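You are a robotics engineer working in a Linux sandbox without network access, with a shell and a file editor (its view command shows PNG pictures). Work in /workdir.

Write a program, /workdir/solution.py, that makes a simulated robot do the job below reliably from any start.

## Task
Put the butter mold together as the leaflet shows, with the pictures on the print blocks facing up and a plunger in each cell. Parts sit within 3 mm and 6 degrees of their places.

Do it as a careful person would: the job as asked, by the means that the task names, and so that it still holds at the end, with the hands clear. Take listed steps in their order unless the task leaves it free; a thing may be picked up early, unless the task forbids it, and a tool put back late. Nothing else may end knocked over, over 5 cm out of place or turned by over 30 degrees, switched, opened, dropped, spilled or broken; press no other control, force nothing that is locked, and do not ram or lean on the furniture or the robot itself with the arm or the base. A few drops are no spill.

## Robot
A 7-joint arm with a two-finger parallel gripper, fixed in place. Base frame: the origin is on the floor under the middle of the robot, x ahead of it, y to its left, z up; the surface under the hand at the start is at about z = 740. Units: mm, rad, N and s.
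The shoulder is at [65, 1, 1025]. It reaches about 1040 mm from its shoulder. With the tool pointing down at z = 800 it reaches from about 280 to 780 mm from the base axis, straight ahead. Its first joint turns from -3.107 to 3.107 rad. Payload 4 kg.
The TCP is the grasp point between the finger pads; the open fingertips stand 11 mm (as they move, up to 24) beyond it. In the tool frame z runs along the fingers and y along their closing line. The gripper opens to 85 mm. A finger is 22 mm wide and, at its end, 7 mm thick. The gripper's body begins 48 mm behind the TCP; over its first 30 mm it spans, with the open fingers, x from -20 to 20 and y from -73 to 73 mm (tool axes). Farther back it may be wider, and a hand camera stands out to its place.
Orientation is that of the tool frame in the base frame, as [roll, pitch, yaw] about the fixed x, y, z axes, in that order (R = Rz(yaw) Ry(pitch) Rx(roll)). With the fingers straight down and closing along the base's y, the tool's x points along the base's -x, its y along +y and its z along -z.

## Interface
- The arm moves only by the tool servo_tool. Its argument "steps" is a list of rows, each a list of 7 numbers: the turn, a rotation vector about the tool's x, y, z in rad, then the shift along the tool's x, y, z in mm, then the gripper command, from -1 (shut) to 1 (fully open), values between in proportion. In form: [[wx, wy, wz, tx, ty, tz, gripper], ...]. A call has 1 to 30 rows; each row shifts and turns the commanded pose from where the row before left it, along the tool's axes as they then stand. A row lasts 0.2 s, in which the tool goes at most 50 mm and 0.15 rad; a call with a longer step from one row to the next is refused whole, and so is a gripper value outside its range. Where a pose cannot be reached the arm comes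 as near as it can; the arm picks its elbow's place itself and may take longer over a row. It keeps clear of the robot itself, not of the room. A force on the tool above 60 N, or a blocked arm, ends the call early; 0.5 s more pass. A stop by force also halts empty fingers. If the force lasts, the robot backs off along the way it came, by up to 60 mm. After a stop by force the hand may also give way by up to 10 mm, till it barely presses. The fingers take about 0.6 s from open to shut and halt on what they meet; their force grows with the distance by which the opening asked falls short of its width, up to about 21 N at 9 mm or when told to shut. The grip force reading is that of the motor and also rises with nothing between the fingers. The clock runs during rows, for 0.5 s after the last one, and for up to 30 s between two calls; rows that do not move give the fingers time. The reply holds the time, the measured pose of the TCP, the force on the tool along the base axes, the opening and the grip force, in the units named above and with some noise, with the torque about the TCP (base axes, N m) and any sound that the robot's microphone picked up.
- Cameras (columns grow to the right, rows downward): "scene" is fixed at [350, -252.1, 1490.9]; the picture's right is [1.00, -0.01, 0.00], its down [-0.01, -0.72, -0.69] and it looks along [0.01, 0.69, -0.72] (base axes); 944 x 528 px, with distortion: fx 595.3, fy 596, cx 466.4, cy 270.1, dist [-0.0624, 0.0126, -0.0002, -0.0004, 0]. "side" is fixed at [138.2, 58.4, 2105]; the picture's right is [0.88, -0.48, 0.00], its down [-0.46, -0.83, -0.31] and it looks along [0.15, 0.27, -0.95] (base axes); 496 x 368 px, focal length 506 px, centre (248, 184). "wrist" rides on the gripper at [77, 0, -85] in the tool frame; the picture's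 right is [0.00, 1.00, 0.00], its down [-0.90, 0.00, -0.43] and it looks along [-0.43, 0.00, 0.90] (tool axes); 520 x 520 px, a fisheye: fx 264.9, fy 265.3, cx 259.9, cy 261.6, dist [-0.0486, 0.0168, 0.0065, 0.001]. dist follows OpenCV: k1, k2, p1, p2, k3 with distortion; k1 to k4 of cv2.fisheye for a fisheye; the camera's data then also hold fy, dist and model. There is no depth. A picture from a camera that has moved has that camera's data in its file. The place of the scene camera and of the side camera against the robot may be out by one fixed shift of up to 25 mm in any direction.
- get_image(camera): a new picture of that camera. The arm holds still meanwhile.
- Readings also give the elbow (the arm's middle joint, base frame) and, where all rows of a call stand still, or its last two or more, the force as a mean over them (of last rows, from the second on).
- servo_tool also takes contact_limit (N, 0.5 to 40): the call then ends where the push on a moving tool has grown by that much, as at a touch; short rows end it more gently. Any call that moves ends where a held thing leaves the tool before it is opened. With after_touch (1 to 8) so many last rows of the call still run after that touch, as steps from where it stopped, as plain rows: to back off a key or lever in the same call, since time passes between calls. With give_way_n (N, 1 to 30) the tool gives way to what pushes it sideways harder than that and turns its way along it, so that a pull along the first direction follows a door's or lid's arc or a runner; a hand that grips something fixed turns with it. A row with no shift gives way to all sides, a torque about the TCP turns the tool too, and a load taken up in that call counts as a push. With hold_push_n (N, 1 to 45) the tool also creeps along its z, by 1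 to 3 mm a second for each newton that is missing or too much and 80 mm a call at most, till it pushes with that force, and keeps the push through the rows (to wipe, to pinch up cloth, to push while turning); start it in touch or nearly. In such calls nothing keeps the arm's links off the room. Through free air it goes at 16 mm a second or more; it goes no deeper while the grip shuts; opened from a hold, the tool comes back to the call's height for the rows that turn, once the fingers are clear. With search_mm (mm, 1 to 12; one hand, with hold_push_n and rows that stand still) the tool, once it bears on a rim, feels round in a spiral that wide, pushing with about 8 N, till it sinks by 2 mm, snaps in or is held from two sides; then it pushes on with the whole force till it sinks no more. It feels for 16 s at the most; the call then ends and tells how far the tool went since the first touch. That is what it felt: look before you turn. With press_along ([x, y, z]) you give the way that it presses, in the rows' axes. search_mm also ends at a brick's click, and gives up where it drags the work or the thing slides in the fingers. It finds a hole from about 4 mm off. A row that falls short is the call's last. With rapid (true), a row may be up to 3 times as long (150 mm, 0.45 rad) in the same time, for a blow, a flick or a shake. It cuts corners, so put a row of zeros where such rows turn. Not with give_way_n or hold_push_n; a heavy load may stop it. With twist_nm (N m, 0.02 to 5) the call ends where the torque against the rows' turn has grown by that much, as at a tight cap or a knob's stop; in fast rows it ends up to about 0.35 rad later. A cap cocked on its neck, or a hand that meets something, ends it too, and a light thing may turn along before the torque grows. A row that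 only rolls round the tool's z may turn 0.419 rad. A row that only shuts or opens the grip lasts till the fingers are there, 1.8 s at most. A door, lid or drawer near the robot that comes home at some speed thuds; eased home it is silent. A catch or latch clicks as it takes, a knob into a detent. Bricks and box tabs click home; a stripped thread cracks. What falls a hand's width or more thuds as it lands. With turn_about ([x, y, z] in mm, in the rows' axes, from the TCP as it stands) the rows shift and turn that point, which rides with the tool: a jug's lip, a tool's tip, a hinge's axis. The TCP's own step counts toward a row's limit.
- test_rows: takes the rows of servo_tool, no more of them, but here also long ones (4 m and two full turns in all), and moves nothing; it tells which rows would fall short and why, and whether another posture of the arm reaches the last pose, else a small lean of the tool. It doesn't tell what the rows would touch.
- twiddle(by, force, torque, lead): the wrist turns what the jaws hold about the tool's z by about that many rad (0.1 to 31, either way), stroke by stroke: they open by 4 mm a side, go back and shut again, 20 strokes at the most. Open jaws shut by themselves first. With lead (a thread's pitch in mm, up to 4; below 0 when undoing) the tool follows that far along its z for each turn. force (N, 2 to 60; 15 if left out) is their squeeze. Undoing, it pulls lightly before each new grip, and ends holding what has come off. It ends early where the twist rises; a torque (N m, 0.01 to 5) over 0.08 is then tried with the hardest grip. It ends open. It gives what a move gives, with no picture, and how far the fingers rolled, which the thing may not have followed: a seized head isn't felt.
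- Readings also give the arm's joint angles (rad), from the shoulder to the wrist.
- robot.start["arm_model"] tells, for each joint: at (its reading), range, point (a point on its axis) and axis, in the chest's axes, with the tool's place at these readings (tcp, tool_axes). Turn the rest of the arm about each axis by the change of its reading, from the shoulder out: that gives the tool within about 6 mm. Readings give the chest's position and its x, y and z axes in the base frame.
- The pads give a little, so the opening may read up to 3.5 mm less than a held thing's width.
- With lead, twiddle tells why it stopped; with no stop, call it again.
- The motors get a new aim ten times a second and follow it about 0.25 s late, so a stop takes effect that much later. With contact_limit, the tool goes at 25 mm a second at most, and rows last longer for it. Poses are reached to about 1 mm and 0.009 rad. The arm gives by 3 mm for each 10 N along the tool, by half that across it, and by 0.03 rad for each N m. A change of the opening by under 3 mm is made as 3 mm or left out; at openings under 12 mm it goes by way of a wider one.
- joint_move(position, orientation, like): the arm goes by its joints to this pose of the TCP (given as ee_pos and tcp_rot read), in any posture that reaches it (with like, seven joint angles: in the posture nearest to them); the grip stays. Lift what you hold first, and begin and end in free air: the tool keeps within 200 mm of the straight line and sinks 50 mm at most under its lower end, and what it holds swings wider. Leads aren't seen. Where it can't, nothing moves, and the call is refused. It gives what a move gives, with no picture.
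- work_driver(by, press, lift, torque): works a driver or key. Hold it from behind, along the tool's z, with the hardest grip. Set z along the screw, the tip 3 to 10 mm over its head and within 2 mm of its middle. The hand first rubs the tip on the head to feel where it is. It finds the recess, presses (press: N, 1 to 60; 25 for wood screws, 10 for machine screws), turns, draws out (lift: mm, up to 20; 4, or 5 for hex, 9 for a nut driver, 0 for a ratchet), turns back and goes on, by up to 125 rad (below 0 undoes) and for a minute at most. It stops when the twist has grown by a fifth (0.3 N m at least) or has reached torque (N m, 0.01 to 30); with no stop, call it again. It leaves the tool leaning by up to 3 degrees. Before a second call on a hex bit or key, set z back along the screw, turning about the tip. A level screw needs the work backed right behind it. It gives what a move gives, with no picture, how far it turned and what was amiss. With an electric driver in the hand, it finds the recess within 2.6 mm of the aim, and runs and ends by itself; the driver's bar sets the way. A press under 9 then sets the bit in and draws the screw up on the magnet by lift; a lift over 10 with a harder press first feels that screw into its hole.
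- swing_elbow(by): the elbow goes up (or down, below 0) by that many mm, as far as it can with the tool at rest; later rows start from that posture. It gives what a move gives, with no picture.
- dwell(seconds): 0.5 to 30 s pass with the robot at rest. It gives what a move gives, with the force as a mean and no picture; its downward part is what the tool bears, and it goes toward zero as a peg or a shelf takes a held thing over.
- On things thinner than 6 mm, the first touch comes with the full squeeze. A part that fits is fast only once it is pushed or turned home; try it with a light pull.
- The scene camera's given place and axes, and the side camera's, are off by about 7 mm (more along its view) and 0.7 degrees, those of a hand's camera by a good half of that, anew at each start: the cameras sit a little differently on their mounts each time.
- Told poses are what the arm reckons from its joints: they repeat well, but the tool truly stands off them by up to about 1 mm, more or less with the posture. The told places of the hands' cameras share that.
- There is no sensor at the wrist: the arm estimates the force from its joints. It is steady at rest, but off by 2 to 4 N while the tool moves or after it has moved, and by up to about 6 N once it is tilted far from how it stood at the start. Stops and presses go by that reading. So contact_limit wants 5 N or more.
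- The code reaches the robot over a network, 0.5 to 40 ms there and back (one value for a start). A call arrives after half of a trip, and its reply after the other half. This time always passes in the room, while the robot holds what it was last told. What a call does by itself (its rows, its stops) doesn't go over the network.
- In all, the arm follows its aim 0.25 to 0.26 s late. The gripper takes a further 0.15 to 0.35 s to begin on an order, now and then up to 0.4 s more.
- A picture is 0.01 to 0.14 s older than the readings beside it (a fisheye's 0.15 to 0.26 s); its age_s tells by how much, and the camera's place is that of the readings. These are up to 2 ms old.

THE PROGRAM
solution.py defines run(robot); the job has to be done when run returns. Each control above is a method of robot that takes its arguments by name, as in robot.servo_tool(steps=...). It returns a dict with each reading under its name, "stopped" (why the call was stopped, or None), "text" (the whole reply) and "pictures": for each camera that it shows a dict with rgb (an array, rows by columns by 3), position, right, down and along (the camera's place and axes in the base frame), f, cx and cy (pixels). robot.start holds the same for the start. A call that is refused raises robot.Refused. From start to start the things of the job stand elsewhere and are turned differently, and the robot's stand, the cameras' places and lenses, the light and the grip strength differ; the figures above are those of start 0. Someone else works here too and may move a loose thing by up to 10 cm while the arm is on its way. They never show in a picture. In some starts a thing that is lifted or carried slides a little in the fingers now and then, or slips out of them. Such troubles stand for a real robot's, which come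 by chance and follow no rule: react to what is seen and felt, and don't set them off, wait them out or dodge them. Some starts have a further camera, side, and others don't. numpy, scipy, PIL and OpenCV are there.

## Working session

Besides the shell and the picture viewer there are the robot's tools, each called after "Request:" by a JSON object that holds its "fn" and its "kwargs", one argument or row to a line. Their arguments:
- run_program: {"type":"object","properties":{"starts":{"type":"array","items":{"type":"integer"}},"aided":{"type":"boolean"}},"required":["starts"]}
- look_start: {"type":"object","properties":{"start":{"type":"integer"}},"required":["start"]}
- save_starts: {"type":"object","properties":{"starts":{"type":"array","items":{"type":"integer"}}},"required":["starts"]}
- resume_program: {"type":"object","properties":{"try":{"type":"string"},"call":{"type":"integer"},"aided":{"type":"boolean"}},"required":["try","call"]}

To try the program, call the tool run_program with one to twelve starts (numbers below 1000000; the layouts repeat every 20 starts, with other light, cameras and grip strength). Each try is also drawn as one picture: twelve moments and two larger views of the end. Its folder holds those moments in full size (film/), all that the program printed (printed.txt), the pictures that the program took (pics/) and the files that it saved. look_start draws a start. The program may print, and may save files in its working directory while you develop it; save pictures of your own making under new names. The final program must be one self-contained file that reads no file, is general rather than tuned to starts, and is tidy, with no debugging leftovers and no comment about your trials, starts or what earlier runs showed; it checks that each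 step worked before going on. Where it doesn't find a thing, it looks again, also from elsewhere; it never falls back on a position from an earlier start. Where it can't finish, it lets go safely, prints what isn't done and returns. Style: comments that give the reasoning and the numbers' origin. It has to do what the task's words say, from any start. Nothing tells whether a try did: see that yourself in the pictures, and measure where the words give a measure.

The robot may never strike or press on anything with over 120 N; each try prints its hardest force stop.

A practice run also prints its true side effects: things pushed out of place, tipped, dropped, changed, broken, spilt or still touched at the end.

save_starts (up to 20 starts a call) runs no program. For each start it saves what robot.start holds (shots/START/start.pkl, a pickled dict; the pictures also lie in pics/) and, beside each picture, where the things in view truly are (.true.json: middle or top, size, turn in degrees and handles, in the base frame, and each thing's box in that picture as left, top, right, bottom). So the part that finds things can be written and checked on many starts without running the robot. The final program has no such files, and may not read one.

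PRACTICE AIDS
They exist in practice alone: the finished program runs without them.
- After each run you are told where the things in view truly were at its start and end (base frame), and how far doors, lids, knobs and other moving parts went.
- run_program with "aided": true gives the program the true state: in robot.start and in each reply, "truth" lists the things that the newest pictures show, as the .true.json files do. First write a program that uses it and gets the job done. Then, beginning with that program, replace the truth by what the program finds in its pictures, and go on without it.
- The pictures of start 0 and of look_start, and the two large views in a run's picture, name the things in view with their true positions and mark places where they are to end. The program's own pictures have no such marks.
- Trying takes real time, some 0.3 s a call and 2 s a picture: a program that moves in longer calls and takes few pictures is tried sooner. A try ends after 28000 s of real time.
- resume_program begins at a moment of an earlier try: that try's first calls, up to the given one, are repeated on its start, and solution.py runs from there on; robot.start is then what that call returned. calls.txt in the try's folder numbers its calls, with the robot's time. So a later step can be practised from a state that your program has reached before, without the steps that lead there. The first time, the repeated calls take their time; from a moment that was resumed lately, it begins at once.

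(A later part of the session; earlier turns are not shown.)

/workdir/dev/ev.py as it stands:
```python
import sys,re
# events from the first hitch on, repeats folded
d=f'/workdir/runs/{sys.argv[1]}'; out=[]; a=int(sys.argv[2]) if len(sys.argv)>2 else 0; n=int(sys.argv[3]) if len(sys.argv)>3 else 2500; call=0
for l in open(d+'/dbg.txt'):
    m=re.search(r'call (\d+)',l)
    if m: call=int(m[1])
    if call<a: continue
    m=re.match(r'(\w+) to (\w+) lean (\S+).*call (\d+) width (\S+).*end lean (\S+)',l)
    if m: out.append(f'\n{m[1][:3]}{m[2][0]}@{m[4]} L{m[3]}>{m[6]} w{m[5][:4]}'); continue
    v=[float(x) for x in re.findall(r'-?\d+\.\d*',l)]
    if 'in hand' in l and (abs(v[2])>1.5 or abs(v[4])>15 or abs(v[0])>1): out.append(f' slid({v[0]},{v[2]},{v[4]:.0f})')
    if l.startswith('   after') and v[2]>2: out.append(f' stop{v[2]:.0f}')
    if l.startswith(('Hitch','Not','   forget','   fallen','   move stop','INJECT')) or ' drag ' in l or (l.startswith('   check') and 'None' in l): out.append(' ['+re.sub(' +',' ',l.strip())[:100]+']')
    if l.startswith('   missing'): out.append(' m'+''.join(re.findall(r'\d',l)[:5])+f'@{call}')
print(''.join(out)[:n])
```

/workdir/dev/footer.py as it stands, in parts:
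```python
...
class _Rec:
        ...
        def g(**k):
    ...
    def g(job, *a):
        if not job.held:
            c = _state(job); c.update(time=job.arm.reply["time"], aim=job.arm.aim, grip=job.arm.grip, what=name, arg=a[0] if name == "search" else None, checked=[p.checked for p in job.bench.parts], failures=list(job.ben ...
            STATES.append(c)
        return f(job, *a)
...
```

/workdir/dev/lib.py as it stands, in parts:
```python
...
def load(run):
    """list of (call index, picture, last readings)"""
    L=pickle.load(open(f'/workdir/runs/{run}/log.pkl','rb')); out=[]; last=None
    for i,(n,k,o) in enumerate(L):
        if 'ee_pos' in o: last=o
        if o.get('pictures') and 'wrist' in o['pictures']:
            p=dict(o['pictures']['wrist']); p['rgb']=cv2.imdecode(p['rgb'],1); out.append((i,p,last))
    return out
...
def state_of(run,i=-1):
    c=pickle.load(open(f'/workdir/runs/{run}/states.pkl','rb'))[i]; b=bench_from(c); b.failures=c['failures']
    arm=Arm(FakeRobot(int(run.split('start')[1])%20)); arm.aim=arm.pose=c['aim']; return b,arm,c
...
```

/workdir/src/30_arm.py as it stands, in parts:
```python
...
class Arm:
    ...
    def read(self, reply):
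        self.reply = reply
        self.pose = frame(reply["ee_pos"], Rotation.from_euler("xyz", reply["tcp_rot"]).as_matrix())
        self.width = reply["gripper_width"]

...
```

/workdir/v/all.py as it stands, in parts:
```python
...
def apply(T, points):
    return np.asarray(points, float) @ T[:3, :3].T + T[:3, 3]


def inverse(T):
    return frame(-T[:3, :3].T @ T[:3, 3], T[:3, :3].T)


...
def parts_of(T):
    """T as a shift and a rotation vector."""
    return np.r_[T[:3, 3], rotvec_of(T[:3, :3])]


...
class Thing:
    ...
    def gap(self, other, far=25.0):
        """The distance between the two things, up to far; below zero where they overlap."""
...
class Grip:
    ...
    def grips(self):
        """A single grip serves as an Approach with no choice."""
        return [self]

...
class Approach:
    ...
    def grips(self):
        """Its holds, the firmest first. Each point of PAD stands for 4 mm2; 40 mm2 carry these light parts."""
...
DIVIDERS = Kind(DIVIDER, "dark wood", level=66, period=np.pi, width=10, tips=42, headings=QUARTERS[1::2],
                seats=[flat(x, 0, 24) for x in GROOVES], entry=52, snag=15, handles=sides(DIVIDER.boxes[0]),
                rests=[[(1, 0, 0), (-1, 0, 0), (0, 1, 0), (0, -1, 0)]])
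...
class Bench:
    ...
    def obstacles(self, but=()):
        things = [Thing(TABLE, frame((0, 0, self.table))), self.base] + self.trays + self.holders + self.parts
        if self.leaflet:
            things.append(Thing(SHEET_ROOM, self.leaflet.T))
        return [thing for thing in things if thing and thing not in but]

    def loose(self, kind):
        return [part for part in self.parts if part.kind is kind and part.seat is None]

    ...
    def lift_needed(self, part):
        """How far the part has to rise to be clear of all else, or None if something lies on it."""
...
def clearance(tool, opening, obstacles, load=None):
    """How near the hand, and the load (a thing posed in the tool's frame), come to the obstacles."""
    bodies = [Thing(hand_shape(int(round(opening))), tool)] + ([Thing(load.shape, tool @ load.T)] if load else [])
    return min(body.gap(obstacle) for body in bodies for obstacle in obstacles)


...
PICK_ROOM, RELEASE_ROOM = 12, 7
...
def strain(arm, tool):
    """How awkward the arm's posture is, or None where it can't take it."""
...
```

Request:
{"fn": "run_program", "kwargs": {
  "starts": [216,200,203,212,215,218]
}}

```text
start 216: the program ran to its end; ended at 2733 s after 983 calls; force stops 0; side effects: mold side1 on the floor; picture: runs/044_start216/film.png
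truly, at the start (base frame, mm): marble mold base middle [399.0, 449.0, 752.0], turned -130.0 degrees; print block middle [573.0, 142.0, 754.0], turned -37.0 degrees; print block middle [615.0, 198.0, 754.0], turned -37.0 degrees; print block middle [657.0, 254.0, 754.0], turned -37.0 degrees; print block middle [699.0, 310.0, 754.0], turned -37.0 degrees; grooved side board middle [198.0, 675.0, 775.0], turned 44.0 degrees; grooved side board middle [240.0, 631.0, 775.0], turned 44.0 degrees; mold divider middle [216.0, 498.0, 777.0], turned 44.0 degrees; mold divider middle [255.0, 536.0, 777.0], turned 44.0 degrees; mold divider middle [295.0, 574.0, 777.0], turned 44.0 degrees; mold divider middle [335.0, 612.0, 777.0], turned 44.0 degrees; mold divider middle [375.0, 650.0, 777.0], turned 44.0 degrees; mold clamp middle [713.0, 74.0, 771.0], turned 75.0 degrees; mold clamp middle [781.0, 137.0, 769.0], turned 55.0 degrees; butter plunger middle [636.0, 95.0, 780.0], turned -37.0 degrees; butter plunger middle [678.0, 151.0, 780.0], turned -37.0 degrees
truly, at the end (base frame, mm): marble mold base middle [399.0, 449.0, 752.0], turned -130.0 degrees; print block middle [382.0, 429.0, 769.0], turned -41.0 degrees; print block middle [415.0, 471.0, 769.0], turned -40.0 degrees; print block middle [452.0, 511.0, 769.0], turned -40.0 degrees; print block middle [347.0, 388.0, 769.0], turned -40.0 degrees; grooved side board middle [-76.0, 355.0, 6.0], turned -137.0 degrees; grooved side board middle [421.0, 432.0, 785.0], turned 50.0 degrees; mold divider middle [215.0, 498.0, 777.0], turned 44.0 degrees; mold divider middle [252.0, 533.0, 777.0], turned 44.0 degrees; mold divider middle [307.0, 597.0, 768.0], turned 44.0 degrees; mold divider middle [340.0,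 616.0, 779.0], turned 44.0 degrees; mold divider middle [374.0, 649.0, 777.0], turned 44.0 degrees; mold clamp middle [713.0, 74.0, 771.0], turned 75.0 degrees; mold clamp middle [781.0, 137.0, 769.0], turned 55.0 degrees; butter plunger middle [636.0, 95.0, 780.0], turned -37.0 degrees; butter plunger middle [678.0, 151.0, 780.0], turned -37.0 degrees
INJECT at row 10
Hitch: a block slipped out
INJECT at row 17
Hitch: a board slipped out
Hitch: a board is not where it was
Hitch: a board is not where it was
Hitch: a board is not where it was
Hitch: a board is not where it was
Hitch: a board is not where it was
Not done: a board was not found. Not in place: 1 of the boards, 5 of the dividers, 2 of the clamps, 4 of the plungers.

start 200: the program ran to its end; ended at 1396 s after 678 calls; force stops 0; side effects: none; picture: runs/044_start200/film.png
truly, at the start (base frame, mm): marble mold base middle [281.0, 454.0, 752.0], turned 1.0 degrees; print block middle [360.0, 209.0, 754.0], turned -42.0 degrees; print block middle [408.0, 261.0, 754.0], turned -42.0 degrees; print block middle [455.0, 312.0, 754.0], turned -42.0 degrees; print block middle [674.0, 396.0, 750.0], turned 118.0 degrees; grooved side board middle [-9.0, 739.0, 775.0], turned 45.0 degrees; grooved side board middle [33.0, 697.0, 775.0], turned 45.0 degrees; mold divider middle [13.0, 562.0, 777.0], turned 45.0 degrees; mold divider middle [52.0, 601.0, 777.0], turned 45.0 degrees; mold divider middle [90.0, 640.0, 777.0], turned 45.0 degrees; mold divider middle [129.0, 680.0, 777.0], turned 45.0 degrees; mold divider middle [168.0, 719.0, 777.0], turned 45.0 degrees; mold clamp middle [655.0, 303.0, 767.0], turned -134.0 degrees; mold clamp middle [568.0, 228.0, 771.0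], turned 164.0 degrees; butter plunger middle [418.0, 156.0, 780.0], turned -42.0 degrees; butter plunger middle [471.0, 235.0, 780.0], turned -155.0 degrees
truly, at the end (base frame, mm): marble mold base middle [281.0, 454.0, 752.0], turned 1.0 degrees; print block middle [363.0, 456.0, 769.0], turned 1.0 degrees; print block middle [254.0, 454.0, 769.0], turned 2.0 degrees; print block middle [201.0, 452.0, 769.0], turned 1.0 degrees; print block middle [308.0, 455.0, 769.0], turned 91.0 degrees; grooved side board middle [282.0, 426.0, 785.0], turned 1.0 degrees; grooved side board middle [280.0, 482.0, 785.0], turned -178.0 degrees; mold divider middle [173.0, 451.0, 797.0], turned 1.0 degrees; mold divider middle [281.0, 454.0, 797.0], turned 2.0 degrees; mold divider middle [389.0, 457.0, 797.0], turned 2.0 degrees; mold divider middle [335.0, 455.0, 797.0], turned 1.0 degrees; mold divider middle [227.0, 452.0, 797.0], turned 2.0 degrees; mold clamp middle [150.0, 450.0, 815.0], turned 2.0 degrees; mold clamp middle [412.0, 457.0, 815.0], turned -178.0 degrees; butter plunger middle [201.0, 452.0, 815.0], turned 3.0 degrees; butter plunger middle [255.0, 454.0, 815.0], turned -89.0 degrees
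Hitch: a board slipped out
Hitch: a divider could not be gripped
INJECT at row 11
Hitch: a clamp slipped out
INJECT at row 10
Hitch: a plunger slipped out

start 203: the program ran to its end; ended at 818 s after 345 calls; force stops 0; side effects: none; picture: runs/044_start203/film.png
truly, at the start (base frame, mm): marble mold base middle [490.0, 313.0, 752.0], turned 23.0 degrees; print block middle [550.0, 105.0, 754.0], turned -45.0 degrees; print block middle [600.0, 154.0, 754.0], turned -45.0 degrees; print block middle [649.0, 204.0, 754.0], turned -45.0 degrees; print block middle [699.0, 253.0, 754.0], turned -45.0 degrees; grooved side board middle [180.0, 584.0, 775.0], turned 51.0 degrees; grooved side board middle [226.0, 546.0, 775.0], turned 51.0 degrees; mold divider middle [219.0, 410.0, 777.0], turned 51.0 degrees; mold divider middle [253.0, 453.0, 777.0], turned 51.0 degrees; mold divider middle [288.0, 496.0, 777.0], turned 51.0 degrees; mold divider middle [323.0, 538.0, 777.0], turned 51.0 degrees; mold divider middle [358.0, 581.0, 777.0], turned 51.0 degrees; mold clamp middle [684.0, 27.0, 771.0], turned -45.0 degrees; mold clamp middle [807.0, 150.0, 771.0], turned 175.0 degrees; butter plunger middle [601.0, 37.0, 780.0], turned -77.0 degrees; butter plunger middle [655.0, 99.0, 780.0], turned -45.0 degrees
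truly, at the end (base frame, mm): marble mold base middle [490.0, 313.0, 752.0], turned 23.0 degrees; print block middle [415.0, 281.0, 769.0], turned 22.0 degrees; print block middle [465.0, 303.0, 769.0], turned -68.0 degrees; print block middle [515.0, 323.0, 769.0], turned -68.0 degrees; print block middle [565.0, 344.0, 769.0], turned -68.0 degrees; grooved side board middle [480.0, 339.0, 785.0], turned -158.0 degrees; grooved side board middle [500.0, 287.0, 785.0], turned 22.0 degrees; mold divider middle [390.0, 272.0, 797.0], turned 22.0 degrees; mold divider middle [439.0, 293.0, 797.0], turned 22.0 degrees; mold divider middle [490.0, 312.0, 797.0], turned 22.0 degrees; mold divider middle [540.0, 333.0, 797.0], turned 22.0 degrees; mold divider middle [649.0, 384.0, 762.0], turned 23.0 degrees; mold clamp middle [684.0, 27.0, 771.0], turned -45.0 degrees; mold clamp middle [807.0, 150.0, 771.0], turned 175.0 degrees; butter plunger middle [601.0, 37.0, 780.0], turned -77.0 degrees; butter plunger middle [655.0, 99.0, 780.0], turned -45.0 degrees
INJECT at row 5
Hitch: a block slipped out
INJECT at row 13
Hitch: a divider slipped out
Hitch: no way was found to take a divider
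Hitch: no way was found to take a divider
Not done: no divider can be taken. Not in place: 1 of the dividers, 2 of the clamps, 4 of the plungers.

start 212: the program ran to its end; ended at 1214 s after 629 calls; force stops 0; side effects: none; picture: runs/044_start212/film.png
truly, at the start (base frame, mm): marble mold base middle [482.0, -177.0, 752.0], turned -176.0 degrees; print block middle [353.0, -325.0, 754.0], turned -88.0 degrees; print block middle [423.0, -322.0, 754.0], turned -88.0 degrees; print block middle [493.0, -320.0, 754.0], turned -88.0 degrees; print block middle [563.0, -318.0, 754.0], turned -88.0 degrees; grooved side board middle [440.0, 313.0, 775.0], turned 10.0 degrees; grooved side board middle [451.0, 254.0, 775.0], turned 10.0 degrees; mold divider middle [358.0, 156.0, 777.0], turned 10.0 degrees; mold divider middle [412.0, 166.0, 777.0], turned 10.0 degrees; mold divider middle [466.0, 176.0, 777.0], turned 10.0 degrees; mold divider middle [520.0, 186.0, 777.0], turned 10.0 degrees; mold divider middle [574.0, 196.0, 777.0], turned 10.0 degrees; mold clamp middle [369.0, -473.0, 771.0], turned 58.0 degrees; mold clamp middle [503.0, -481.0, 771.0], turned 128.0 degrees; butter plunger middle [355.0, -403.0, 780.0], turned -88.0 degrees; butter plunger middle [425.0, -400.0, 780.0], turned -88.0 degrees
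truly, at the end (base frame, mm): marble mold base middle [482.0, -177.0, 752.0], turned -176.0 degrees; print block middle [564.0, -171.0, 769.0], turned -86.0 degrees; print block middle [510.0, -175.0, 769.0], turned -86.0 degrees; print block middle [456.0, -179.0, 769.0], turned -86.0 degrees; print block middle [402.0, -183.0, 769.0], turned -86.0 degrees; grooved side board middle [480.0, -149.0, 785.0], turned -176.0 degrees; grooved side board middle [484.0, -204.0, 785.0], turned 4.0 degrees; mold divider middle [374.0, -184.0, 797.0], turned 4.0 degrees; mold divider middle [428.0, -180.0, 797.0], turned 4.0 degrees; mold divider middle [482.0, -177.0, 797.0], turned 4.0 degrees; mold divider middle [590.0, -169.0, 797.0], turned 4.0 degrees; mold divider middle [536.0, -173.0, 797.0], turned 4.0 degrees; mold clamp middle [352.0, -186.0, 815.0], turned 4.0 degrees; mold clamp middle [613.0, -168.0, 815.0], turned -176.0 degrees; butter plunger middle [564.0, -171.0, 815.0], turned -87.0 degrees; butter plunger middle [509.0, -175.0, 815.0], turned -85.0 degrees
INJECT at row 4
Hitch: a block slipped out
INJECT at row 22
Hitch: a board slipped out
Hitch: a divider is not where it was
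INJECT at row 13
Hitch: a divider slipped out
Hitch: a plunger slipped out
INJECT at row 10
Hitch: a plunger slipped out

start 215: the program ran to its end; ended at 966 s after 493 calls; force stops 0; side effects: none; picture: runs/044_start215/film.png
truly, at the start (base frame, mm): marble mold base middle [478.0, 79.0, 752.0], turned -132.0 degrees; print block middle [357.0, -158.0, 754.0], turned -88.0 degrees; print block middle [427.0, -156.0, 754.0], turned -88.0 degrees; print block middle [497.0, -153.0, 754.0], turned -88.0 degrees; print block middle [760.0, -216.0, 750.0], turned -68.0 degrees; grooved side board middle [442.0, 486.0, 775.0], turned 3.0 degrees; grooved side board middle [445.0, 426.0, 775.0], turned 3.0 degrees; mold divider middle [339.0, 341.0, 777.0], turned 3.0 degrees; mold divider middle [394.0, 343.0, 777.0], turned 3.0 degrees; mold divider middle [449.0, 346.0, 777.0], turned 3.0 degrees; mold divider middle [504.0, 349.0, 777.0], turned 3.0 degrees; mold divider middle [559.0, 352.0, 777.0], turned 3.0 degrees; mold clamp middle [415.0, -327.0, 769.0], turned 0.0 degrees; mold clamp middle [605.0, -306.0, 769.0], turned -144.0 degrees; butter plunger middle [360.0, -236.0, 780.0], turned -88.0 degrees; butter plunger middle [430.0, -234.0, 780.0], turned -88.0 degrees
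truly, at the end (base frame, mm): marble mold base middle [478.0, 79.0, 752.0], turned -132.0 degrees; print block middle [461.0, 59.0, 769.0], turned -41.0 degrees; print block middle [532.0, 140.0, 769.0], turned -42.0 degrees; print block middle [496.0, 100.0, 769.0], turned -41.0 degrees; print block middle [424.0, 19.0, 769.0], turned 138.0 degrees; grooved side board middle [458.0, 98.0, 785.0], turned -132.0 degrees; grooved side board middle [500.0, 61.0, 785.0], turned 48.0 degrees; mold divider middle [443.0, 39.0, 797.0], turned -132.0 degrees; mold divider middle [479.0, 79.0, 797.0], turned 48.0 degrees; mold divider middle [406.0, -1.0, 797.0], turned 48.0 degrees; mold divider middle [515.0, 119.0, 797.0], turned 48.0 degrees; mold divider middle [550.0, 160.0, 797.0], turned 48.0 degrees; mold clamp middle [392.0, -18.0, 815.0], turned 48.0 degrees; mold clamp middle [566.0, 178.0, 815.0], turned -132.0 degrees; butter plunger middle [461.0, 59.0, 815.0], turned -42.0 degrees; butter plunger middle [497.0, 99.0, 815.0], turned -42.0 degrees
INJECT at row 11
Hitch: a divider slipped out
INJECT at row 11
Hitch: a plunger slipped out

start 218: the program ran to its end; ended at 1332 s after 629 calls; force stops 0; side effects: none; picture: runs/044_start218/film.png
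truly, at the start (base frame, mm): marble mold base middle [425.0, 324.0, 752.0], turned -86.0 degrees; print block middle [504.0, 71.0, 754.0], turned -48.0 degrees; print block middle [556.0, 118.0, 754.0], turned -48.0 degrees; print block middle [608.0, 164.0, 754.0], turned -48.0 degrees; print block middle [762.0, 334.0, 750.0], turned 18.0 degrees; grooved side board middle [123.0, 581.0, 775.0], turned 42.0 degrees; grooved side board middle [163.0, 537.0, 775.0], turned 42.0 degrees; mold divider middle [136.0, 403.0, 777.0], turned 42.0 degrees; mold divider middle [176.0, 440.0, 777.0], turned 42.0 degrees; mold divider middle [217.0, 477.0, 777.0], turned 42.0 degrees; mold divider middle [258.0, 514.0, 777.0], turned 42.0 degrees; mold divider middle [298.0, 552.0, 777.0], turned 42.0 degrees; mold clamp middle [633.0, -53.0, 769.0], turned 43.0 degrees; mold clamp middle [727.0, 28.0, 769.0], turned -161.0 degrees; butter plunger middle [555.0, 13.0, 780.0], turned -48.0 degrees; butter plunger middle [608.0, 59.0, 780.0], turned -48.0 degrees
truly, at the end (base frame, mm): marble mold base middle [425.0, 324.0, 752.0], turned -86.0 degrees; print block middle [419.0, 404.0, 769.0], turned 4.0 degrees; print block middle [423.0, 351.0, 769.0], turned 4.0 degrees; print block middle [431.0, 243.0, 769.0], turned 4.0 degrees; print block middle [427.0, 297.0, 769.0], turned 94.0 degrees; grooved side board middle [397.0, 321.0, 785.0], turned -86.0 degrees; grooved side board middle [453.0, 325.0, 785.0], turned 94.0 degrees; mold divider middle [429.0, 270.0, 797.0], turned -86.0 degrees; mold divider middle [425.0, 324.0, 797.0], turned 94.0 degrees; mold divider middle [421.0, 377.0, 797.0], turned 94.0 degrees; mold divider middle [433.0, 216.0, 797.0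], turned -86.0 degrees; mold divider middle [417.0, 431.0, 797.0], turned 94.0 degrees; mold clamp middle [415.0, 454.0, 815.0], turned 94.0 degrees; mold clamp middle [435.0, 193.0, 815.0], turned -86.0 degrees; butter plunger middle [419.0, 405.0, 815.0], turned 4.0 degrees; butter plunger middle [423.0, 351.0, 815.0], turned 4.0 degrees
Hitch: a block is not where it was
INJECT at row 9
Hitch: a block slipped out
INJECT at row 12
Hitch: a divider slipped out
```

```bash
cd /workdir; python3 dev/ev.py 044_start216 150 2600; echo;  python3 dev/ev.py 044_start203 260 900
```

```text
boa1@152 L0.0>0.0 w12 [INJECT at row 17] [Hitch: a board slipped out] [forget divider [253.9 534.3 743.2] 414 1099] [forget divider [294. 572.5 742.9] 101 924] [forget divider [334.4 610.9 743.2] 190 1018] [fallen board [238.9 573.1 756.2] [ 0. -0.9 0.4] 0.9 False None] [fallen divider [254.4 534.9 743.5] [-0.1 -0. 1. ] 0.8 False None] [fallen divider [332.7 610. 745.4] [-0.2 0. 1. ] 0.66 False None] m00100@178 m00100@192 m00100@206 m00100@221 m00100@236 m00100@250 m00100@265
boaN@273 L0.9>0.79 w62.2 [forget divider [331.4 609.6 744.8] 255 761] [forget board [195.1 670.4 889.1] 36 921] [fallen divider [283.5 574.7 754.7] [ 0.9 -0. 0.4] 0.9 False None] [fallen board [375.2 468.2 765.8] [ 0. -0.1 1. ] 0.62 False None] [fallen divider [337.1 613.6 746.7] [-0.1 -0. 1. ] 0.74 False None] m00000@307
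boa1@307 L0.12>0.0 w12 [Hitch: a board is not where it was] [forget board [375.2 468.2 765.8] 748 2049] [forget divider [337.1 613.6 746.7] 331 721] [fallen divider [331.4 609.1 746.8] [ 0.2 -0. 1. ] 0.83 False None] m01000@328 m01000@342 m01000@356 m01000@371 m01000@385 [fallen board [374.8 466.8 765.4] [ 0. -0.1 1. ] 0.6 False None] m00000@399
boa1@399 L0.11>0.0 w12 [Hitch: a board is not where it was] [forget board [374.8 466.8 765.4] 806 2104] m01000@419 m01000@433 m01000@447 m01000@462 m01000@476 [fallen board [375. 467.3 765.8] [ 0. -0.1 1. ] 0.65 False None] m00000@490
boa1@490 L0.11>0.0 w12 [Hitch: a board is not where it was] [forget board [375. 467.3 765.8] 724 2120] m01000@510 m01000@524 m01000@538 m01000@553 m01000@567 m01000@581 m01000@596 m01000@611 m01000@625 m01000@639 m01000@654 m01000@668 [fallen board [374.9 467.2 765.1] [-0. -0.1 1. ] 0.65 False None] m00000@682
boa1@682 L0.1>0.0 w12 [Hitch: a board is not where it was] [forget board [374.9 467.2 765.1] 763 2097] m01000@702 m01000@716 m01000@730 m01000@745 m01000@759 [fallen board [375. 467.4 765.4] [ 0. -0.1 1. ] 0.64 False None] m00000@773
boa1@773 L0.1>0.0 w12 [Hitch: a board is not where it was] [forget board [375. 467.4 765.4] 806 2102] m01000@793 m01000@807 m01000@821 m01000@836 m01000@850 m01000@864 m01000@879 m01000@894 m01000@908 m01000@922 m01000@937 m01000@951 m01000@965 m01000@980 [Not done: a board was not found. Not in place: 1 of the boards, 5 of the dividers, 2 of the clamps, ]


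div0@273 L0.0>0.0 w10
div2@292 L0.02>0.0 w10 [Hitch: no way was found to take a divider] [fallen divider [663. 411.3 750.5] [-0.9 -0.3 0.3] 0.84 False None] m00000@327 [Hitch: no way was found to take a divider] [fallen divider [662.8 411.4 750. ] [-0.9 -0.3 0.3] 0.89 False None] m00000@342 [Not done: no divider can be taken. Not in place: 1 of the dividers, 2 of the clamps, 4 of the plunge]
```

View /workdir/runs/044_start216/film.png

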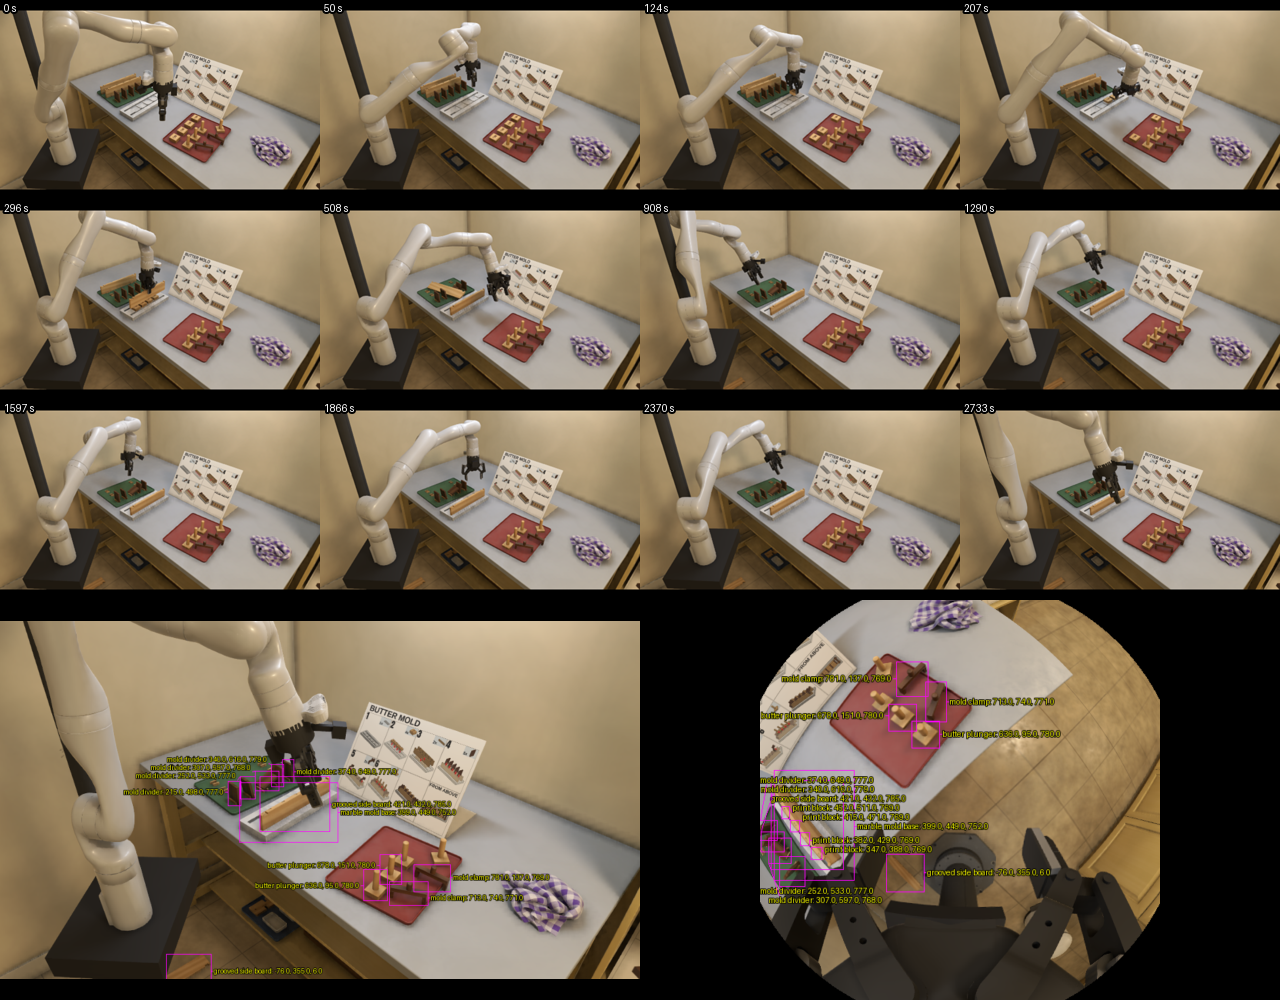

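```bash
cd /workdir; export OMP_NUM_THREADS=1 OPENBLAS_NUM_THREADS=1; python3 - <<'E'
import glob,re
for f in sorted(glob.glob('/workdir/runs/0[34]*/dbg.txt')):
    L=open(f).read().split('\n')
    for i,l in enumerate(L):
        if l.startswith('board to None') and 'width 62' in l:
            blk=[]
            for m in L[i+1:]:
                if re.match(r'\w+ to |Hitch',m): blk.append(m[:40]); break
                if any(k in m for k in('in hand','after','forget board','fallen board')): blk.append(re.sub(' +',' ',m.strip())[:75])
            print(f.split('/')[-2],re.sub(r't \S+ call','',l[14:]),'\n     ',' | '.join(blk))
E
cat > /tmp/a.py <<'E'
exec(open('/workdir/dev/lib.py').read())
b,arm,c=state_of('044_start203')
p=b.loose(DIVIDERS)[0]; print(parts_of(inverse(b.base.T)@p.T),apply(inverse(b.base.T),p.middle),b.lift_needed(p),[(o.shape.name,round(p.gap(o,99),1)) for o in b.obstacles(but=[p]) if p.gap(o,99)<99])
n=0
for a in DIVIDERS.approaches:
    s=p.T@a.tool
    if s[2,2]<-0.25 and strain(arm,s) is not None:
        best=max((clearance(p.T@g.tool,g.width+PICK_ROOM,b.obstacles(but=[p])),g.cost) for g in a.grips[::3])
        if best[0]>-3: print(a.width,s[:3,2],s[:3,0],np.round(best,1))
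E
python3 /tmp/a.py
```

```text
038_start0 lean 0.89  1713 width 62.2 cost 0.54 end lean 0.79 
      in hand [-0.1 0.2 0.3 0.8 1.6 0.3] 0.94 width 61.9 | after [-0.8 0. -0.2 -1.5 1.7 -3.6] [3.4 0.4 6.8] | block to None lean 0.03 t 2914.2 call 17
038_start9 lean 0.47  244 width 62.2 cost 0.16 end lean 0.79 
      in hand [-1.9 0. -2.3 -0.6 39.1 -2.3] 0.93 width 62.1 | after [-2.6 -0.2 0.5 0. -0.6 0.5] stopped in row [-2.4 -0.9 2.6] | forget board [510.5 295.5 889.9] 107 968 | fallen board [411.3 376.7 791.3] [-0. 0.9 -0.4] 0.9 False None | board to None lean 0.84 t 820.2 call 322
038_start9 lean 0.84  322 width 62.2 cost 0.24 end lean 0.79 
      in hand [ 0.1 0. -0.8 -0.2 1.6 1.1] 0.85 width 62.1 | after [-0.7 0.3 0.4 -1.2 -0.1 -1.4] stopped in row [ 2.3 2.5 -2.2] | board to None lean 0.52 t 927.1 call 356
039_start0 lean 1.05  175 width 62.2 cost 0.38 end lean 0.52 
      in hand [-0. 0.1 -0. -0.3 0.9 0. ] 0.94 width 61.9 | after [ 0.2 -0. -0.4 3.8 1.1 0.8] stopped in row [ 0.8 2. -0.8] | board to None lean 0.79 t 465.9 call 209
039_start12 lean 0.0  156 width 62.2 cost 0.08 end lean 0.0 
      in hand [-0. -0.1 -0. -0.2 -0.3 0.6] 1.0 width 62.0 | after [ 0.6 0.2 -0.1 0.4 -0.6 -1.8] stopped in row [ 1.8 -0.4 3.3] | board to None lean 0.53 t 410.1 call 188
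039_start12 lean 0.53  188 width 62.2 cost 0.23 end lean 1.05 
      in hand [ 0.1 0. -0. 0.4 -3.2 -0. ] 0.99 width 62.0 | after [ 1.3 0.5 0.5 2.9 -2.9 -0.9] stopped in row [ 2.4 -0.9 1.2] | board to 0 lean 0.97 t 511.4 call 222 wi
039_start15 lean 0.66  184 width 62.2 cost 0.39 end lean 1.05 
      in hand [ 0.2 -0.1 0. -2.2 -4.1 -0.6] 0.87 width 62.0 | after [-0.7 -0.5 -0.1 4.9 -0.6 -1.8] stopped in row [-2.4 1.5 0.1] | board to None lean 0.52 t 500.7 call 218
039_start15 lean 0.52  218 width 62.2 cost 0.11 end lean 0.52 
      in hand [ 0. -0.1 -0. -1. -0.3 0.4] 0.9 width 62.0 | after [-1.2 -1.2 -0.5 0.2 1.3 -3.5] [-1.2 0.1 6.6] | board to 1 lean 0.97 t 600.0 call 254 wi
039_start6 lean 0.09  176 width 62.2 cost 0.04 end lean 0.0 
      in hand [-0. -0.1 -0.2 -0.3 2.1 0.6] 0.83 width 62.0 | after [ 1. -0.4 -1. -3.9 -0.1 -0.9] stopped in row [-0.4 1.7 -2.2] | board to None lean 0.26 t 429.9 call 210
039_start6 lean 0.26  210 width 62.2 cost 0.12 end lean 1.31 
      in hand [-0.2 0.1 0. 0.8 0.8 0.2] 0.98 width 62.0 | after [-0.2 0.2 0.6 0.3 -0.7 -0.5] stopped in row [0.4 3.6 1.8] | forget board [579.4 160.6 885.1] 184 1130 | fallen board [523.2 178.2 757.5] [0.1 1. 0.2] 0.96 False None | board to None lean 0.64 t 526.8 call 246
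039_start6 lean 0.64  246 width 62.2 cost 0.28 end lean 1.05 
      in hand [ 0.2 0.1 -0.4 0.1 -3.4 0.9] 0.96 width 62.0 | after [-0.9 -0.6 -0.1 -1. 2.7 0.6] stopped in row [ 0.7 2.4 -0.3] | board to None lean 1.12 t 634.2 call 280
040_start11 lean 0.62  373 width 62.2 cost 0.17 end lean 1.05 
      in hand [-0.1 -0. -0.1 -2.2 1. 0. ] 0.98 width 62.1 | after [-0.3 -0.5 -0.3 -1.7 1.5 6.4] [1.3 0.6 8. ] | board to None lean 0.53 t 879.2 call 408
040_start14 lean 0.77  187 width 62.2 cost 0.61 end lean 1.05 
      in hand [-0.1 0. -0.1 -3.4 2.1 -2.6] 0.81 width 62.1 | after [ 1. -0.6 -0.3 0.2 -6.2 3.7] stopped in row [1.6 0.7 3.2] | board to 1 lean 1.27 t 451.4 call 219 wi
040_start8 lean 0.57  209 width 62.2 cost 0.12 end lean 1.05 
      in hand [-0. 0.2 -0.1 1.9 -1.1 -0.1] 1.0 width 62.0 | after [ 0.5 0.7 0.3 2.3 1.1 -5.7] stopped in row [ 1.2 -2.1 1.7] | forget board [443.7 380.8 885.3] 133 1070 | fallen board [331.5 349.8 745.6] [ 0. 1. -0.] 0.95 False None | board to None lean 0.78 t 633.9 call 267
040_start8 lean 0.78  267 width 62.2 cost 0.38 end lean 0.79 
      in hand [-0. 0.1 0.1 -2.5 -0.7 0.5] 0.89 width 62.0 | after [-0.6 -1.1 0.1 2.3 -1.5 -4.3] stopped in row [ 1. -1.4 0.8] | board to 1 lean 1.12 t 728.3 call 300 wi
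042_start11 lean 0.43  310 width 62.2 cost 0.12 end lean 1.31 
      in hand [ 0.1 -0.1 0.2 1.1 -1.2 -0.7] 0.85 width 62.1 | after [-1. 0.1 -0.6 -1.3 -1.3 2.3] stopped in row [0.7 0.4 1. ] | forget board [419.3 490.4 885.3] 194 1004 | fallen board [311.4 566.7 807. ] [-0. 0.5 -0.9] 0.87 False None | divider to None lean 0.0 t 731.5 call 34
042_start11 lean 0.79  487 width 62.2 cost 0.27 end lean 0.79 
      in hand [-0. 0. -0.1 -0.9 0.4 0.5] 0.88 width 62.1 | after [ 0.8 0.2 -0.5 1. 1.7 1.9] stopped in row [0.8 0.7 2.3] | board to None lean 0.52 t 1208.5 call 52
044_start200 lean 0.34  304 width 62.2 cost 0.29 end lean 1.31 
      in hand [ 0.1 -0. -0.2 3.4 -1.2 -0.6] 0.89 width 62.1 | after [-0.9 -0.9 0.1 -2.9 -1.1 -2.2] stopped in row [1.9 3.4 2.5] | board to 1 lean 0.97 t 760.6 call 341 wi
044_start216 lean 0.9  273 width 62.2 cost 0.23 end lean 0.79 
      in hand [-0.9 0.3 -0. -2. -1. -2. ] 0.91 width 61.9 | after [-0.5 0.6 -0.1 2.9 -0.5 5.4] [0.5 0.2 4. ] | forget board [195.1 670.4 889.1] 36 921 | fallen board [375.2 468.2 765.8] [ 0. -0.1 1. ] 0.62 False None | board to 1 lean 0.12 t 805.5 call 307 wi
[198.23  25.24  10.8    1.44   0.77  -2.25] [174.6    4.83  21.91] 50 [('table', 0.2), ('base', -0.1), ('tray', 45.0), ('block', 32.2), ('block', 86.0), ('board', 6.5), ('board', 4.5), ('divider', 75.6), ('leaflet', -5.8)]
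52.8 [ 0.17  0.64 -0.74] [-0.54 -0.57 -0.62] [-2.4  0.6]
52.8 [ 0.03  0.48 -0.88] [-0.57 -0.71 -0.4 ] [-0.3  0.5]
52.8 [-0.12  0.28 -0.95] [-0.56 -0.81 -0.16] [-2.6  0.4]
52.8 [-0.12  0.28 -0.95] [0.56 0.81 0.16] [-2.9  0.5]
52.8 [ 0.03  0.48 -0.88] [0.57 0.71 0.4 ] [0.9 0.6]
52.8 [ 0.17  0.64 -0.74] [0.54 0.57 0.62] [-2.3  0.6]
```

```bash
cd /workdir; export OMP_NUM_THREADS=1 OPENBLAS_NUM_THREADS=1; cat > /tmp/a.py <<'E'
import pickle,sys,re,numpy as np
np.set_printoptions(precision=1,suppress=True)
for run,a in (('039_start6',210),('042_start11',310),('044_start216',273)):
    L=pickle.load(open(f'/workdir/runs/{run}/log.pkl','rb')); print(run); on=False; n=0
    for i in range(a+12,a+30):
        nme,k,o=L[i]
        if nme!='servo_tool': continue
        S=np.array(k['steps'])
        if not on and 'contact_limit' in k and 'contact_limit' not in L[i+1][1] and L[i+1][0]=='servo_tool' and L[i+1][1]['steps'][0][6]>-1: on=True
        if on:
            t=o['text']; snd=re.findall(r'[^.\n]*(?:thud|sound|hear)[^.\n]*',t)
            print('  ',i,len(S),'g%.2f'%S[-1,6],S[:,3:6].sum(0),np.array(o['ee_pos']),np.array(o['force']),o['gripper_width'],snd); n+=1
            if n>5: break
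    L=None
E
python3 /tmp/a.py
```

```text
039_start6
   225 5 g-1.00 [11.1 -0.1  3. ] [544.  157.8 889.5] [0.4 3.6 1.8] 62.0 []
   226 1 g0.62 [0. 0. 0.] [543.9 157.8 889.5] [0.1 3.2 2. ] 69.6 []
   227 7 g0.62 [  0.   -0.  -73.1] [517.   93.  908.8] [0.3 2.6 0. ] 69.6 []
   228 1 g1.00 [0. 0. 0.] [517.   92.9 908.7] [0.2 2.6 0.1] 85.2 []
   230 30 g1.00 [-115.2  100.6   35.9] [375.5 229.6 908.5] [-0.8  2.7  0.4] 85.2 []
   231 13 g1.00 [   3.4 -111.    24.6] [453.2 312.2 889.5] [0.2 2.2 0. ] 85.2 []
042_start11
   325 5 g-1.00 [11.   0.1  3. ] [408.9 457.4 884.8] [0.7 0.4 1. ] 62.1 []
   326 1 g0.63 [0. 0. 0.] [409.  457.4 884.8] [0.7 0.4 0.9] 69.6 []
   327 7 g0.63 [ -0.2   0.  -74.6] [460.6 406.3 903.9] [ 4.4 -1.4  0.5] 69.6 []
   328 1 g1.00 [0. 0. 0.] [460.2 406.2 904.6] [ 3.5 -1.   0.8] 85.3 []
   329 30 g1.00 [-152.6  101.2   80.8] [205.6 421.7 904. ] [0.6 0.9 2.1] 85.3 []
   330 9 g1.00 [  17.4 -107.3   24.8] [238.1 527.  889.1] [ 1.1 -0.6  2.5] 85.3 []
044_start216
   289 5 g-1.00 [-8.3  0.2  8. ] [208.  639.9 929.6] [0.5 0.2 4. ] 61.9 []
   290 1 g0.62 [0. 0. 0.] [207.8 639.9 929.5] [ 0.5 -0.2 -0.1] 69.5 []
   291 10 g0.62 [   0.1    0.  -115.9] [ 150.2  581.8 1008.3] [ 0.6 -0.1 -1.5] 69.5 ['heard: thud, thud']
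   292 1 g1.00 [0. 0. 0.] [ 150.2  581.8 1008.3] [ 0.5  0.  -1.5] 85.1 []
   293 11 g1.00 [-113.4 -106.1   64.2] [ 47.3 643.1 889. ] [ 1.4 -0.6 -0.8] 85.1 []
   295 14 g1.00 [107.8 164.3  11.7] [203.6 525.9 889.4] [ 0.2 -1.1 -0.2] 85.1 []
```

```bash
cd /workdir; python3 - <<'E'
import pickle
for run,i in (('044_start216',289),('042_start11',325),('039_start6',225)):
    L=pickle.load(open(f'/workdir/runs/{run}/log.pkl','rb')); t=L[i][2]['time']; L=None
    print(run,t,[l.strip() for l in open(f'/workdir/runs/{run}/calls.txt') if l.split()[0].isdigit() and abs(float(l.split()[1])-t)<2.0])
E
cat > solution.py <<'E'
import re
def run(robot):
    w = robot.start["gripper_width"]
    def go(rows, what):
        o = robot.servo_tool(steps=rows); print(what, o["gripper_width"], o["grip_force"], o["force"], re.findall("heard.*", o["text"]))
    g = (w + 7) / 42.5 - 1
    go([[0, 0, 0, 0, 0, 0, g]], "open")
    go([[0, 0, 0, 0, 0, 0, g]] * 15, "wait")
    go([[0, 0, 0, 0, 0, -12, g]] * 10, "back")
    go([[0, 0, 0, 0, 0, 0, g]] * 15, "wait")
E
```

```text
044_start216 777.5 ['290 776.0 s servo_tool', '291 777.5 s servo_tool']
042_start11 696.9 ['326 695.3 s servo_tool', '327 696.9 s servo_tool', '328 698.5 s servo_tool']
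039_start6 477.8 ['225 476.1 s servo_tool', '226 477.8 s servo_tool', '227 479.4 s servo_tool']
```

Request:
{"fn": "resume_program", "kwargs": {
  "try": "044_start216",
  "call": 291
}}

```text
start 216: the program ran to its end; ended at 790 s after 4 calls; force stops 0; side effects: none; picture: runs/045_start216/film.png
truly, at the start (base frame, mm): marble mold base middle [399.0, 449.0, 752.0], turned -130.0 degrees; print block middle [573.0, 142.0, 754.0], turned -37.0 degrees; print block middle [615.0, 198.0, 754.0], turned -37.0 degrees; print block middle [657.0, 254.0, 754.0], turned -37.0 degrees; print block middle [699.0, 310.0, 754.0], turned -37.0 degrees; grooved side board middle [198.0, 675.0, 775.0], turned 44.0 degrees; grooved side board middle [240.0, 631.0, 775.0], turned 44.0 degrees; mold divider middle [216.0, 498.0, 777.0], turned 44.0 degrees; mold divider middle [255.0, 536.0, 777.0], turned 44.0 degrees; mold divider middle [295.0, 574.0, 777.0], turned 44.0 degrees; mold divider middle [335.0, 612.0, 777.0], turned 44.0 degrees; mold divider middle [375.0, 650.0, 777.0], turned 44.0 degrees; mold clamp middle [713.0, 74.0, 771.0], turned 75.0 degrees; mold clamp middle [781.0, 137.0, 769.0], turned 55.0 degrees; butter plunger middle [636.0, 95.0, 780.0], turned -37.0 degrees; butter plunger middle [678.0, 151.0, 780.0], turned -37.0 degrees
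truly, at the end (base frame, mm): marble mold base middle [399.0, 449.0, 752.0], turned -130.0 degrees; print block middle [382.0, 429.0, 769.0], turned -41.0 degrees; print block middle [415.0, 471.0, 769.0], turned -40.0 degrees; print block middle [452.0, 511.0, 769.0], turned -40.0 degrees; print block middle [347.0, 388.0, 769.0], turned -40.0 degrees; grooved side board middle [218.0, 650.0, 890.0], turned -137.0 degrees; grooved side board middle [421.0, 432.0, 785.0], turned 50.0 degrees; mold divider middle [215.0, 498.0, 777.0], turned 44.0 degrees; mold divider middle [252.0, 533.0, 777.0], turned 44.0 degrees; mold divider middle [307.0, 597.0, 768.0], turned 44.0 degrees; mold divider middle [340.0, 616.0, 779.0], turned 44.0 degrees; mold divider middle [374.0, 650.0, 777.0], turned 44.0 degrees; mold clamp middle [713.0, 74.0, 771.0], turned 75.0 degrees; mold clamp middle [781.0, 137.0, 769.0], turned 55.0 degrees; butter plunger middle [636.0, 95.0, 780.0], turned -37.0 degrees; butter plunger middle [678.0, 151.0, 780.0], turned -37.0 degrees
open 69.5 0.1 [0.4, -0.3, 0.1] []
wait 69.5 0.0 [0.6, -0.2, 0.0] []
back 69.5 0.1 [1.5, 0.2, -2.1] []
wait 69.5 0.0 [1.5, 0.5, -1.6] []
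```

```bash
cd /workdir; cat > solution.py <<'E'
import re, numpy as np
def run(robot):
    w = robot.start["gripper_width"]
    def go(rows, what):
        o = robot.servo_tool(steps=rows); print(what, o["time"], o["gripper_width"], o["grip_force"], o["force"], re.findall("heard.*", o["text"]))
    g = (w + 7) / 42.5 - 1
    go([[0, 0, 0, 0, 0, 0, g]], "open")
    s = np.linspace(0, 1, 9); d = np.diff(s * s * (3 - 2 * s)) * -115.9
    go([[0, 0, 0, 0, 0, float(z), g] for z in d] + [[0, 0, 0, 0, 0, 0, g]] * 2, "back")
    go([[0, 0, 0, 0, 0, 0, g]] * 15, "wait")
E
```

```text
(no output)
```

Request:
{"fn": "resume_program", "kwargs": {
  "try": "044_start216",
  "call": 291
}}

```text
start 216: the program ran to its end; ended at 786 s after 3 calls; force stops 0; side effects: none; picture: runs/046_start216/film.png
truly, at the start (base frame, mm): marble mold base middle [399.0, 449.0, 752.0], turned -130.0 degrees; print block middle [573.0, 142.0, 754.0], turned -37.0 degrees; print block middle [615.0, 198.0, 754.0], turned -37.0 degrees; print block middle [657.0, 254.0, 754.0], turned -37.0 degrees; print block middle [699.0, 310.0, 754.0], turned -37.0 degrees; grooved side board middle [198.0, 675.0, 775.0], turned 44.0 degrees; grooved side board middle [240.0, 631.0, 775.0], turned 44.0 degrees; mold divider middle [216.0, 498.0, 777.0], turned 44.0 degrees; mold divider middle [255.0, 536.0, 777.0], turned 44.0 degrees; mold divider middle [295.0, 574.0, 777.0], turned 44.0 degrees; mold divider middle [335.0, 612.0, 777.0], turned 44.0 degrees; mold divider middle [375.0, 650.0, 777.0], turned 44.0 degrees; mold clamp middle [713.0, 74.0, 771.0], turned 75.0 degrees; mold clamp middle [781.0, 137.0, 769.0], turned 55.0 degrees; butter plunger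 middle [636.0, 95.0, 780.0], turned -37.0 degrees; butter plunger middle [678.0, 151.0, 780.0], turned -37.0 degrees
truly, at the end (base frame, mm): marble mold base middle [399.0, 449.0, 752.0], turned -130.0 degrees; print block middle [382.0, 429.0, 769.0], turned -41.0 degrees; print block middle [415.0, 471.0, 769.0], turned -40.0 degrees; print block middle [452.0, 511.0, 769.0], turned -40.0 degrees; print block middle [347.0, 388.0, 769.0], turned -40.0 degrees; grooved side board middle [218.0, 650.0, 890.0], turned -137.0 degrees; grooved side board middle [421.0, 432.0, 785.0], turned 50.0 degrees; mold divider middle [215.0, 498.0, 777.0], turned 44.0 degrees; mold divider middle [252.0, 533.0, 777.0], turned 44.0 degrees; mold divider middle [307.0, 597.0, 768.0], turned 44.0 degrees; mold divider middle [340.0, 616.0, 779.0], turned 44.0 degrees; mold divider middle [374.0, 650.0, 777.0], turned 44.0 degrees; mold clamp middle [713.0, 74.0, 771.0], turned 75.0 degrees; mold clamp middle [781.0, 137.0, 769.0], turned 55.0 degrees; butter plunger middle [636.0, 95.0, 780.0], turned -37.0 degrees; butter plunger middle [678.0, 151.0, 780.0], turned -37.0 degrees
open 779.5 69.5 0.1 [0.4, -0.3, 0.1] []
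back 782.5 69.5 0.1 [1.2, -0.2, -1.7] []
wait 786.0 69.5 0.0 [1.0, -0.2, -1.6] []
```

```bash
cd /workdir; sed -n 290,296p runs/044_start216/calls.txt; python3 - <<'E'
import pickle
L=pickle.load(open('/workdir/runs/044_start216/log.pkl','rb'))
A,B=L[290][1]['steps'],L[291][1]['steps']
for i in range(286,292): print(i,L[i][0],{k:v for k,v in L[i][1].items() if k!='steps'},L[i][2].get('time'),L[i][2].get('stopped'),L[i][2].get('force'),L[i][2].get('ft_torque'))
print(A); print([[round(x,3) for x in r] for r in B[:3]])
open('/workdir/solution.py','w').write(f'''import re
def run(robot):
    for rows in ({A}, {B}, [{A[0]}] * 10):
        o = robot.servo_tool(steps=rows); print(o["time"], o["gripper_width"], o["force"], re.findall("heard.*", o["text"]))
''')
E
```

```text
290 776.0 s servo_tool
291 777.5 s servo_tool
292 779.5 s servo_tool
293 782.5 s servo_tool
294 783.6 s servo_tool
295 786.4 s servo_tool
296 786.4 s get_image
286 servo_tool {} 774.4 None [1.0, -1.8, -1.2] [0.07, 0.27, 0.2]
287 get_image {'camera': 'wrist'} None None None None
288 servo_tool {} 776.0 None [0.0, -0.7, -0.8] [-0.12, 0.16, 0.04]
289 servo_tool {'contact_limit': 8} 777.5 None [0.5, 0.2, 4.0] [-0.21, 0.01, 0.16]
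290 servo_tool {} 779.5 None [0.5, -0.2, -0.1] [-0.07, 0.09, 0.19]
291 servo_tool {} 782.5 None [0.6, -0.1, -1.5] [-0.03, 0.0, 0.09]
[[0.0, 0.0, 0.0, 0.0, 0.0, 0.0, 0.6211764705882354]]
[[0.0, 0.0, 0.0, 0.006, 0.0, -4.982, 0.621], [0.0, 0.0, 0.0, 0.015, 0.001, -13.134, 0.621], [0.0, 0.0, 0.0, 0.022, 0.001, -18.569, 0.621]]
```

Request:
{"fn": "resume_program", "kwargs": {
  "try": "044_start216",
  "call": 291
}}

```text
start 216: the program ran to its end; ended at 785 s after 3 calls; force stops 0; side effects: none; picture: runs/047_start216/film.png
truly, at the start (base frame, mm): marble mold base middle [399.0, 449.0, 752.0], turned -130.0 degrees; print block middle [573.0, 142.0, 754.0], turned -37.0 degrees; print block middle [615.0, 198.0, 754.0], turned -37.0 degrees; print block middle [657.0, 254.0, 754.0], turned -37.0 degrees; print block middle [699.0, 310.0, 754.0], turned -37.0 degrees; grooved side board middle [198.0, 675.0, 775.0], turned 44.0 degrees; grooved side board middle [240.0, 631.0, 775.0], turned 44.0 degrees; mold divider middle [216.0, 498.0, 777.0], turned 44.0 degrees; mold divider middle [255.0, 536.0, 777.0], turned 44.0 degrees; mold divider middle [295.0, 574.0, 777.0], turned 44.0 degrees; mold divider middle [335.0, 612.0, 777.0], turned 44.0 degrees; mold divider middle [375.0, 650.0, 777.0], turned 44.0 degrees; mold clamp middle [713.0, 74.0, 771.0], turned 75.0 degrees; mold clamp middle [781.0, 137.0, 769.0], turned 55.0 degrees; butter plunger middle [636.0, 95.0, 780.0], turned -37.0 degrees; butter plunger middle [678.0, 151.0, 780.0], turned -37.0 degrees
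truly, at the end (base frame, mm): marble mold base middle [399.0, 449.0, 752.0], turned -130.0 degrees; print block middle [382.0, 429.0, 769.0], turned -41.0 degrees; print block middle [415.0, 471.0, 769.0], turned -40.0 degrees; print block middle [452.0, 511.0, 769.0], turned -40.0 degrees; print block middle [347.0, 388.0, 769.0], turned -40.0 degrees; grooved side board middle [218.0, 650.0, 890.0], turned -137.0 degrees; grooved side board middle [421.0, 432.0, 785.0], turned 50.0 degrees; mold divider middle [215.0, 498.0, 777.0], turned 44.0 degrees; mold divider middle [252.0, 533.0, 777.0], turned 44.0 degrees; mold divider middle [307.0, 597.0, 768.0], turned 44.0 degrees; mold divider middle [340.0, 616.0, 779.0], turned 44.0 degrees; mold divider middle [374.0, 650.0, 777.0], turned 44.0 degrees; mold clamp middle [713.0, 74.0, 771.0], turned 75.0 degrees; mold clamp middle [781.0, 137.0, 769.0], turned 55.0 degrees; butter plunger middle [636.0, 95.0, 780.0], turned -37.0 degrees; butter plunger middle [678.0, 151.0, 780.0], turned -37.0 degrees
779.5 69.5 [0.4, -0.3, 0.1] []
782.5 69.5 [1.2, -0.2, -1.7] []
785.0 69.5 [1.3, -0.2, -1.6] []
```

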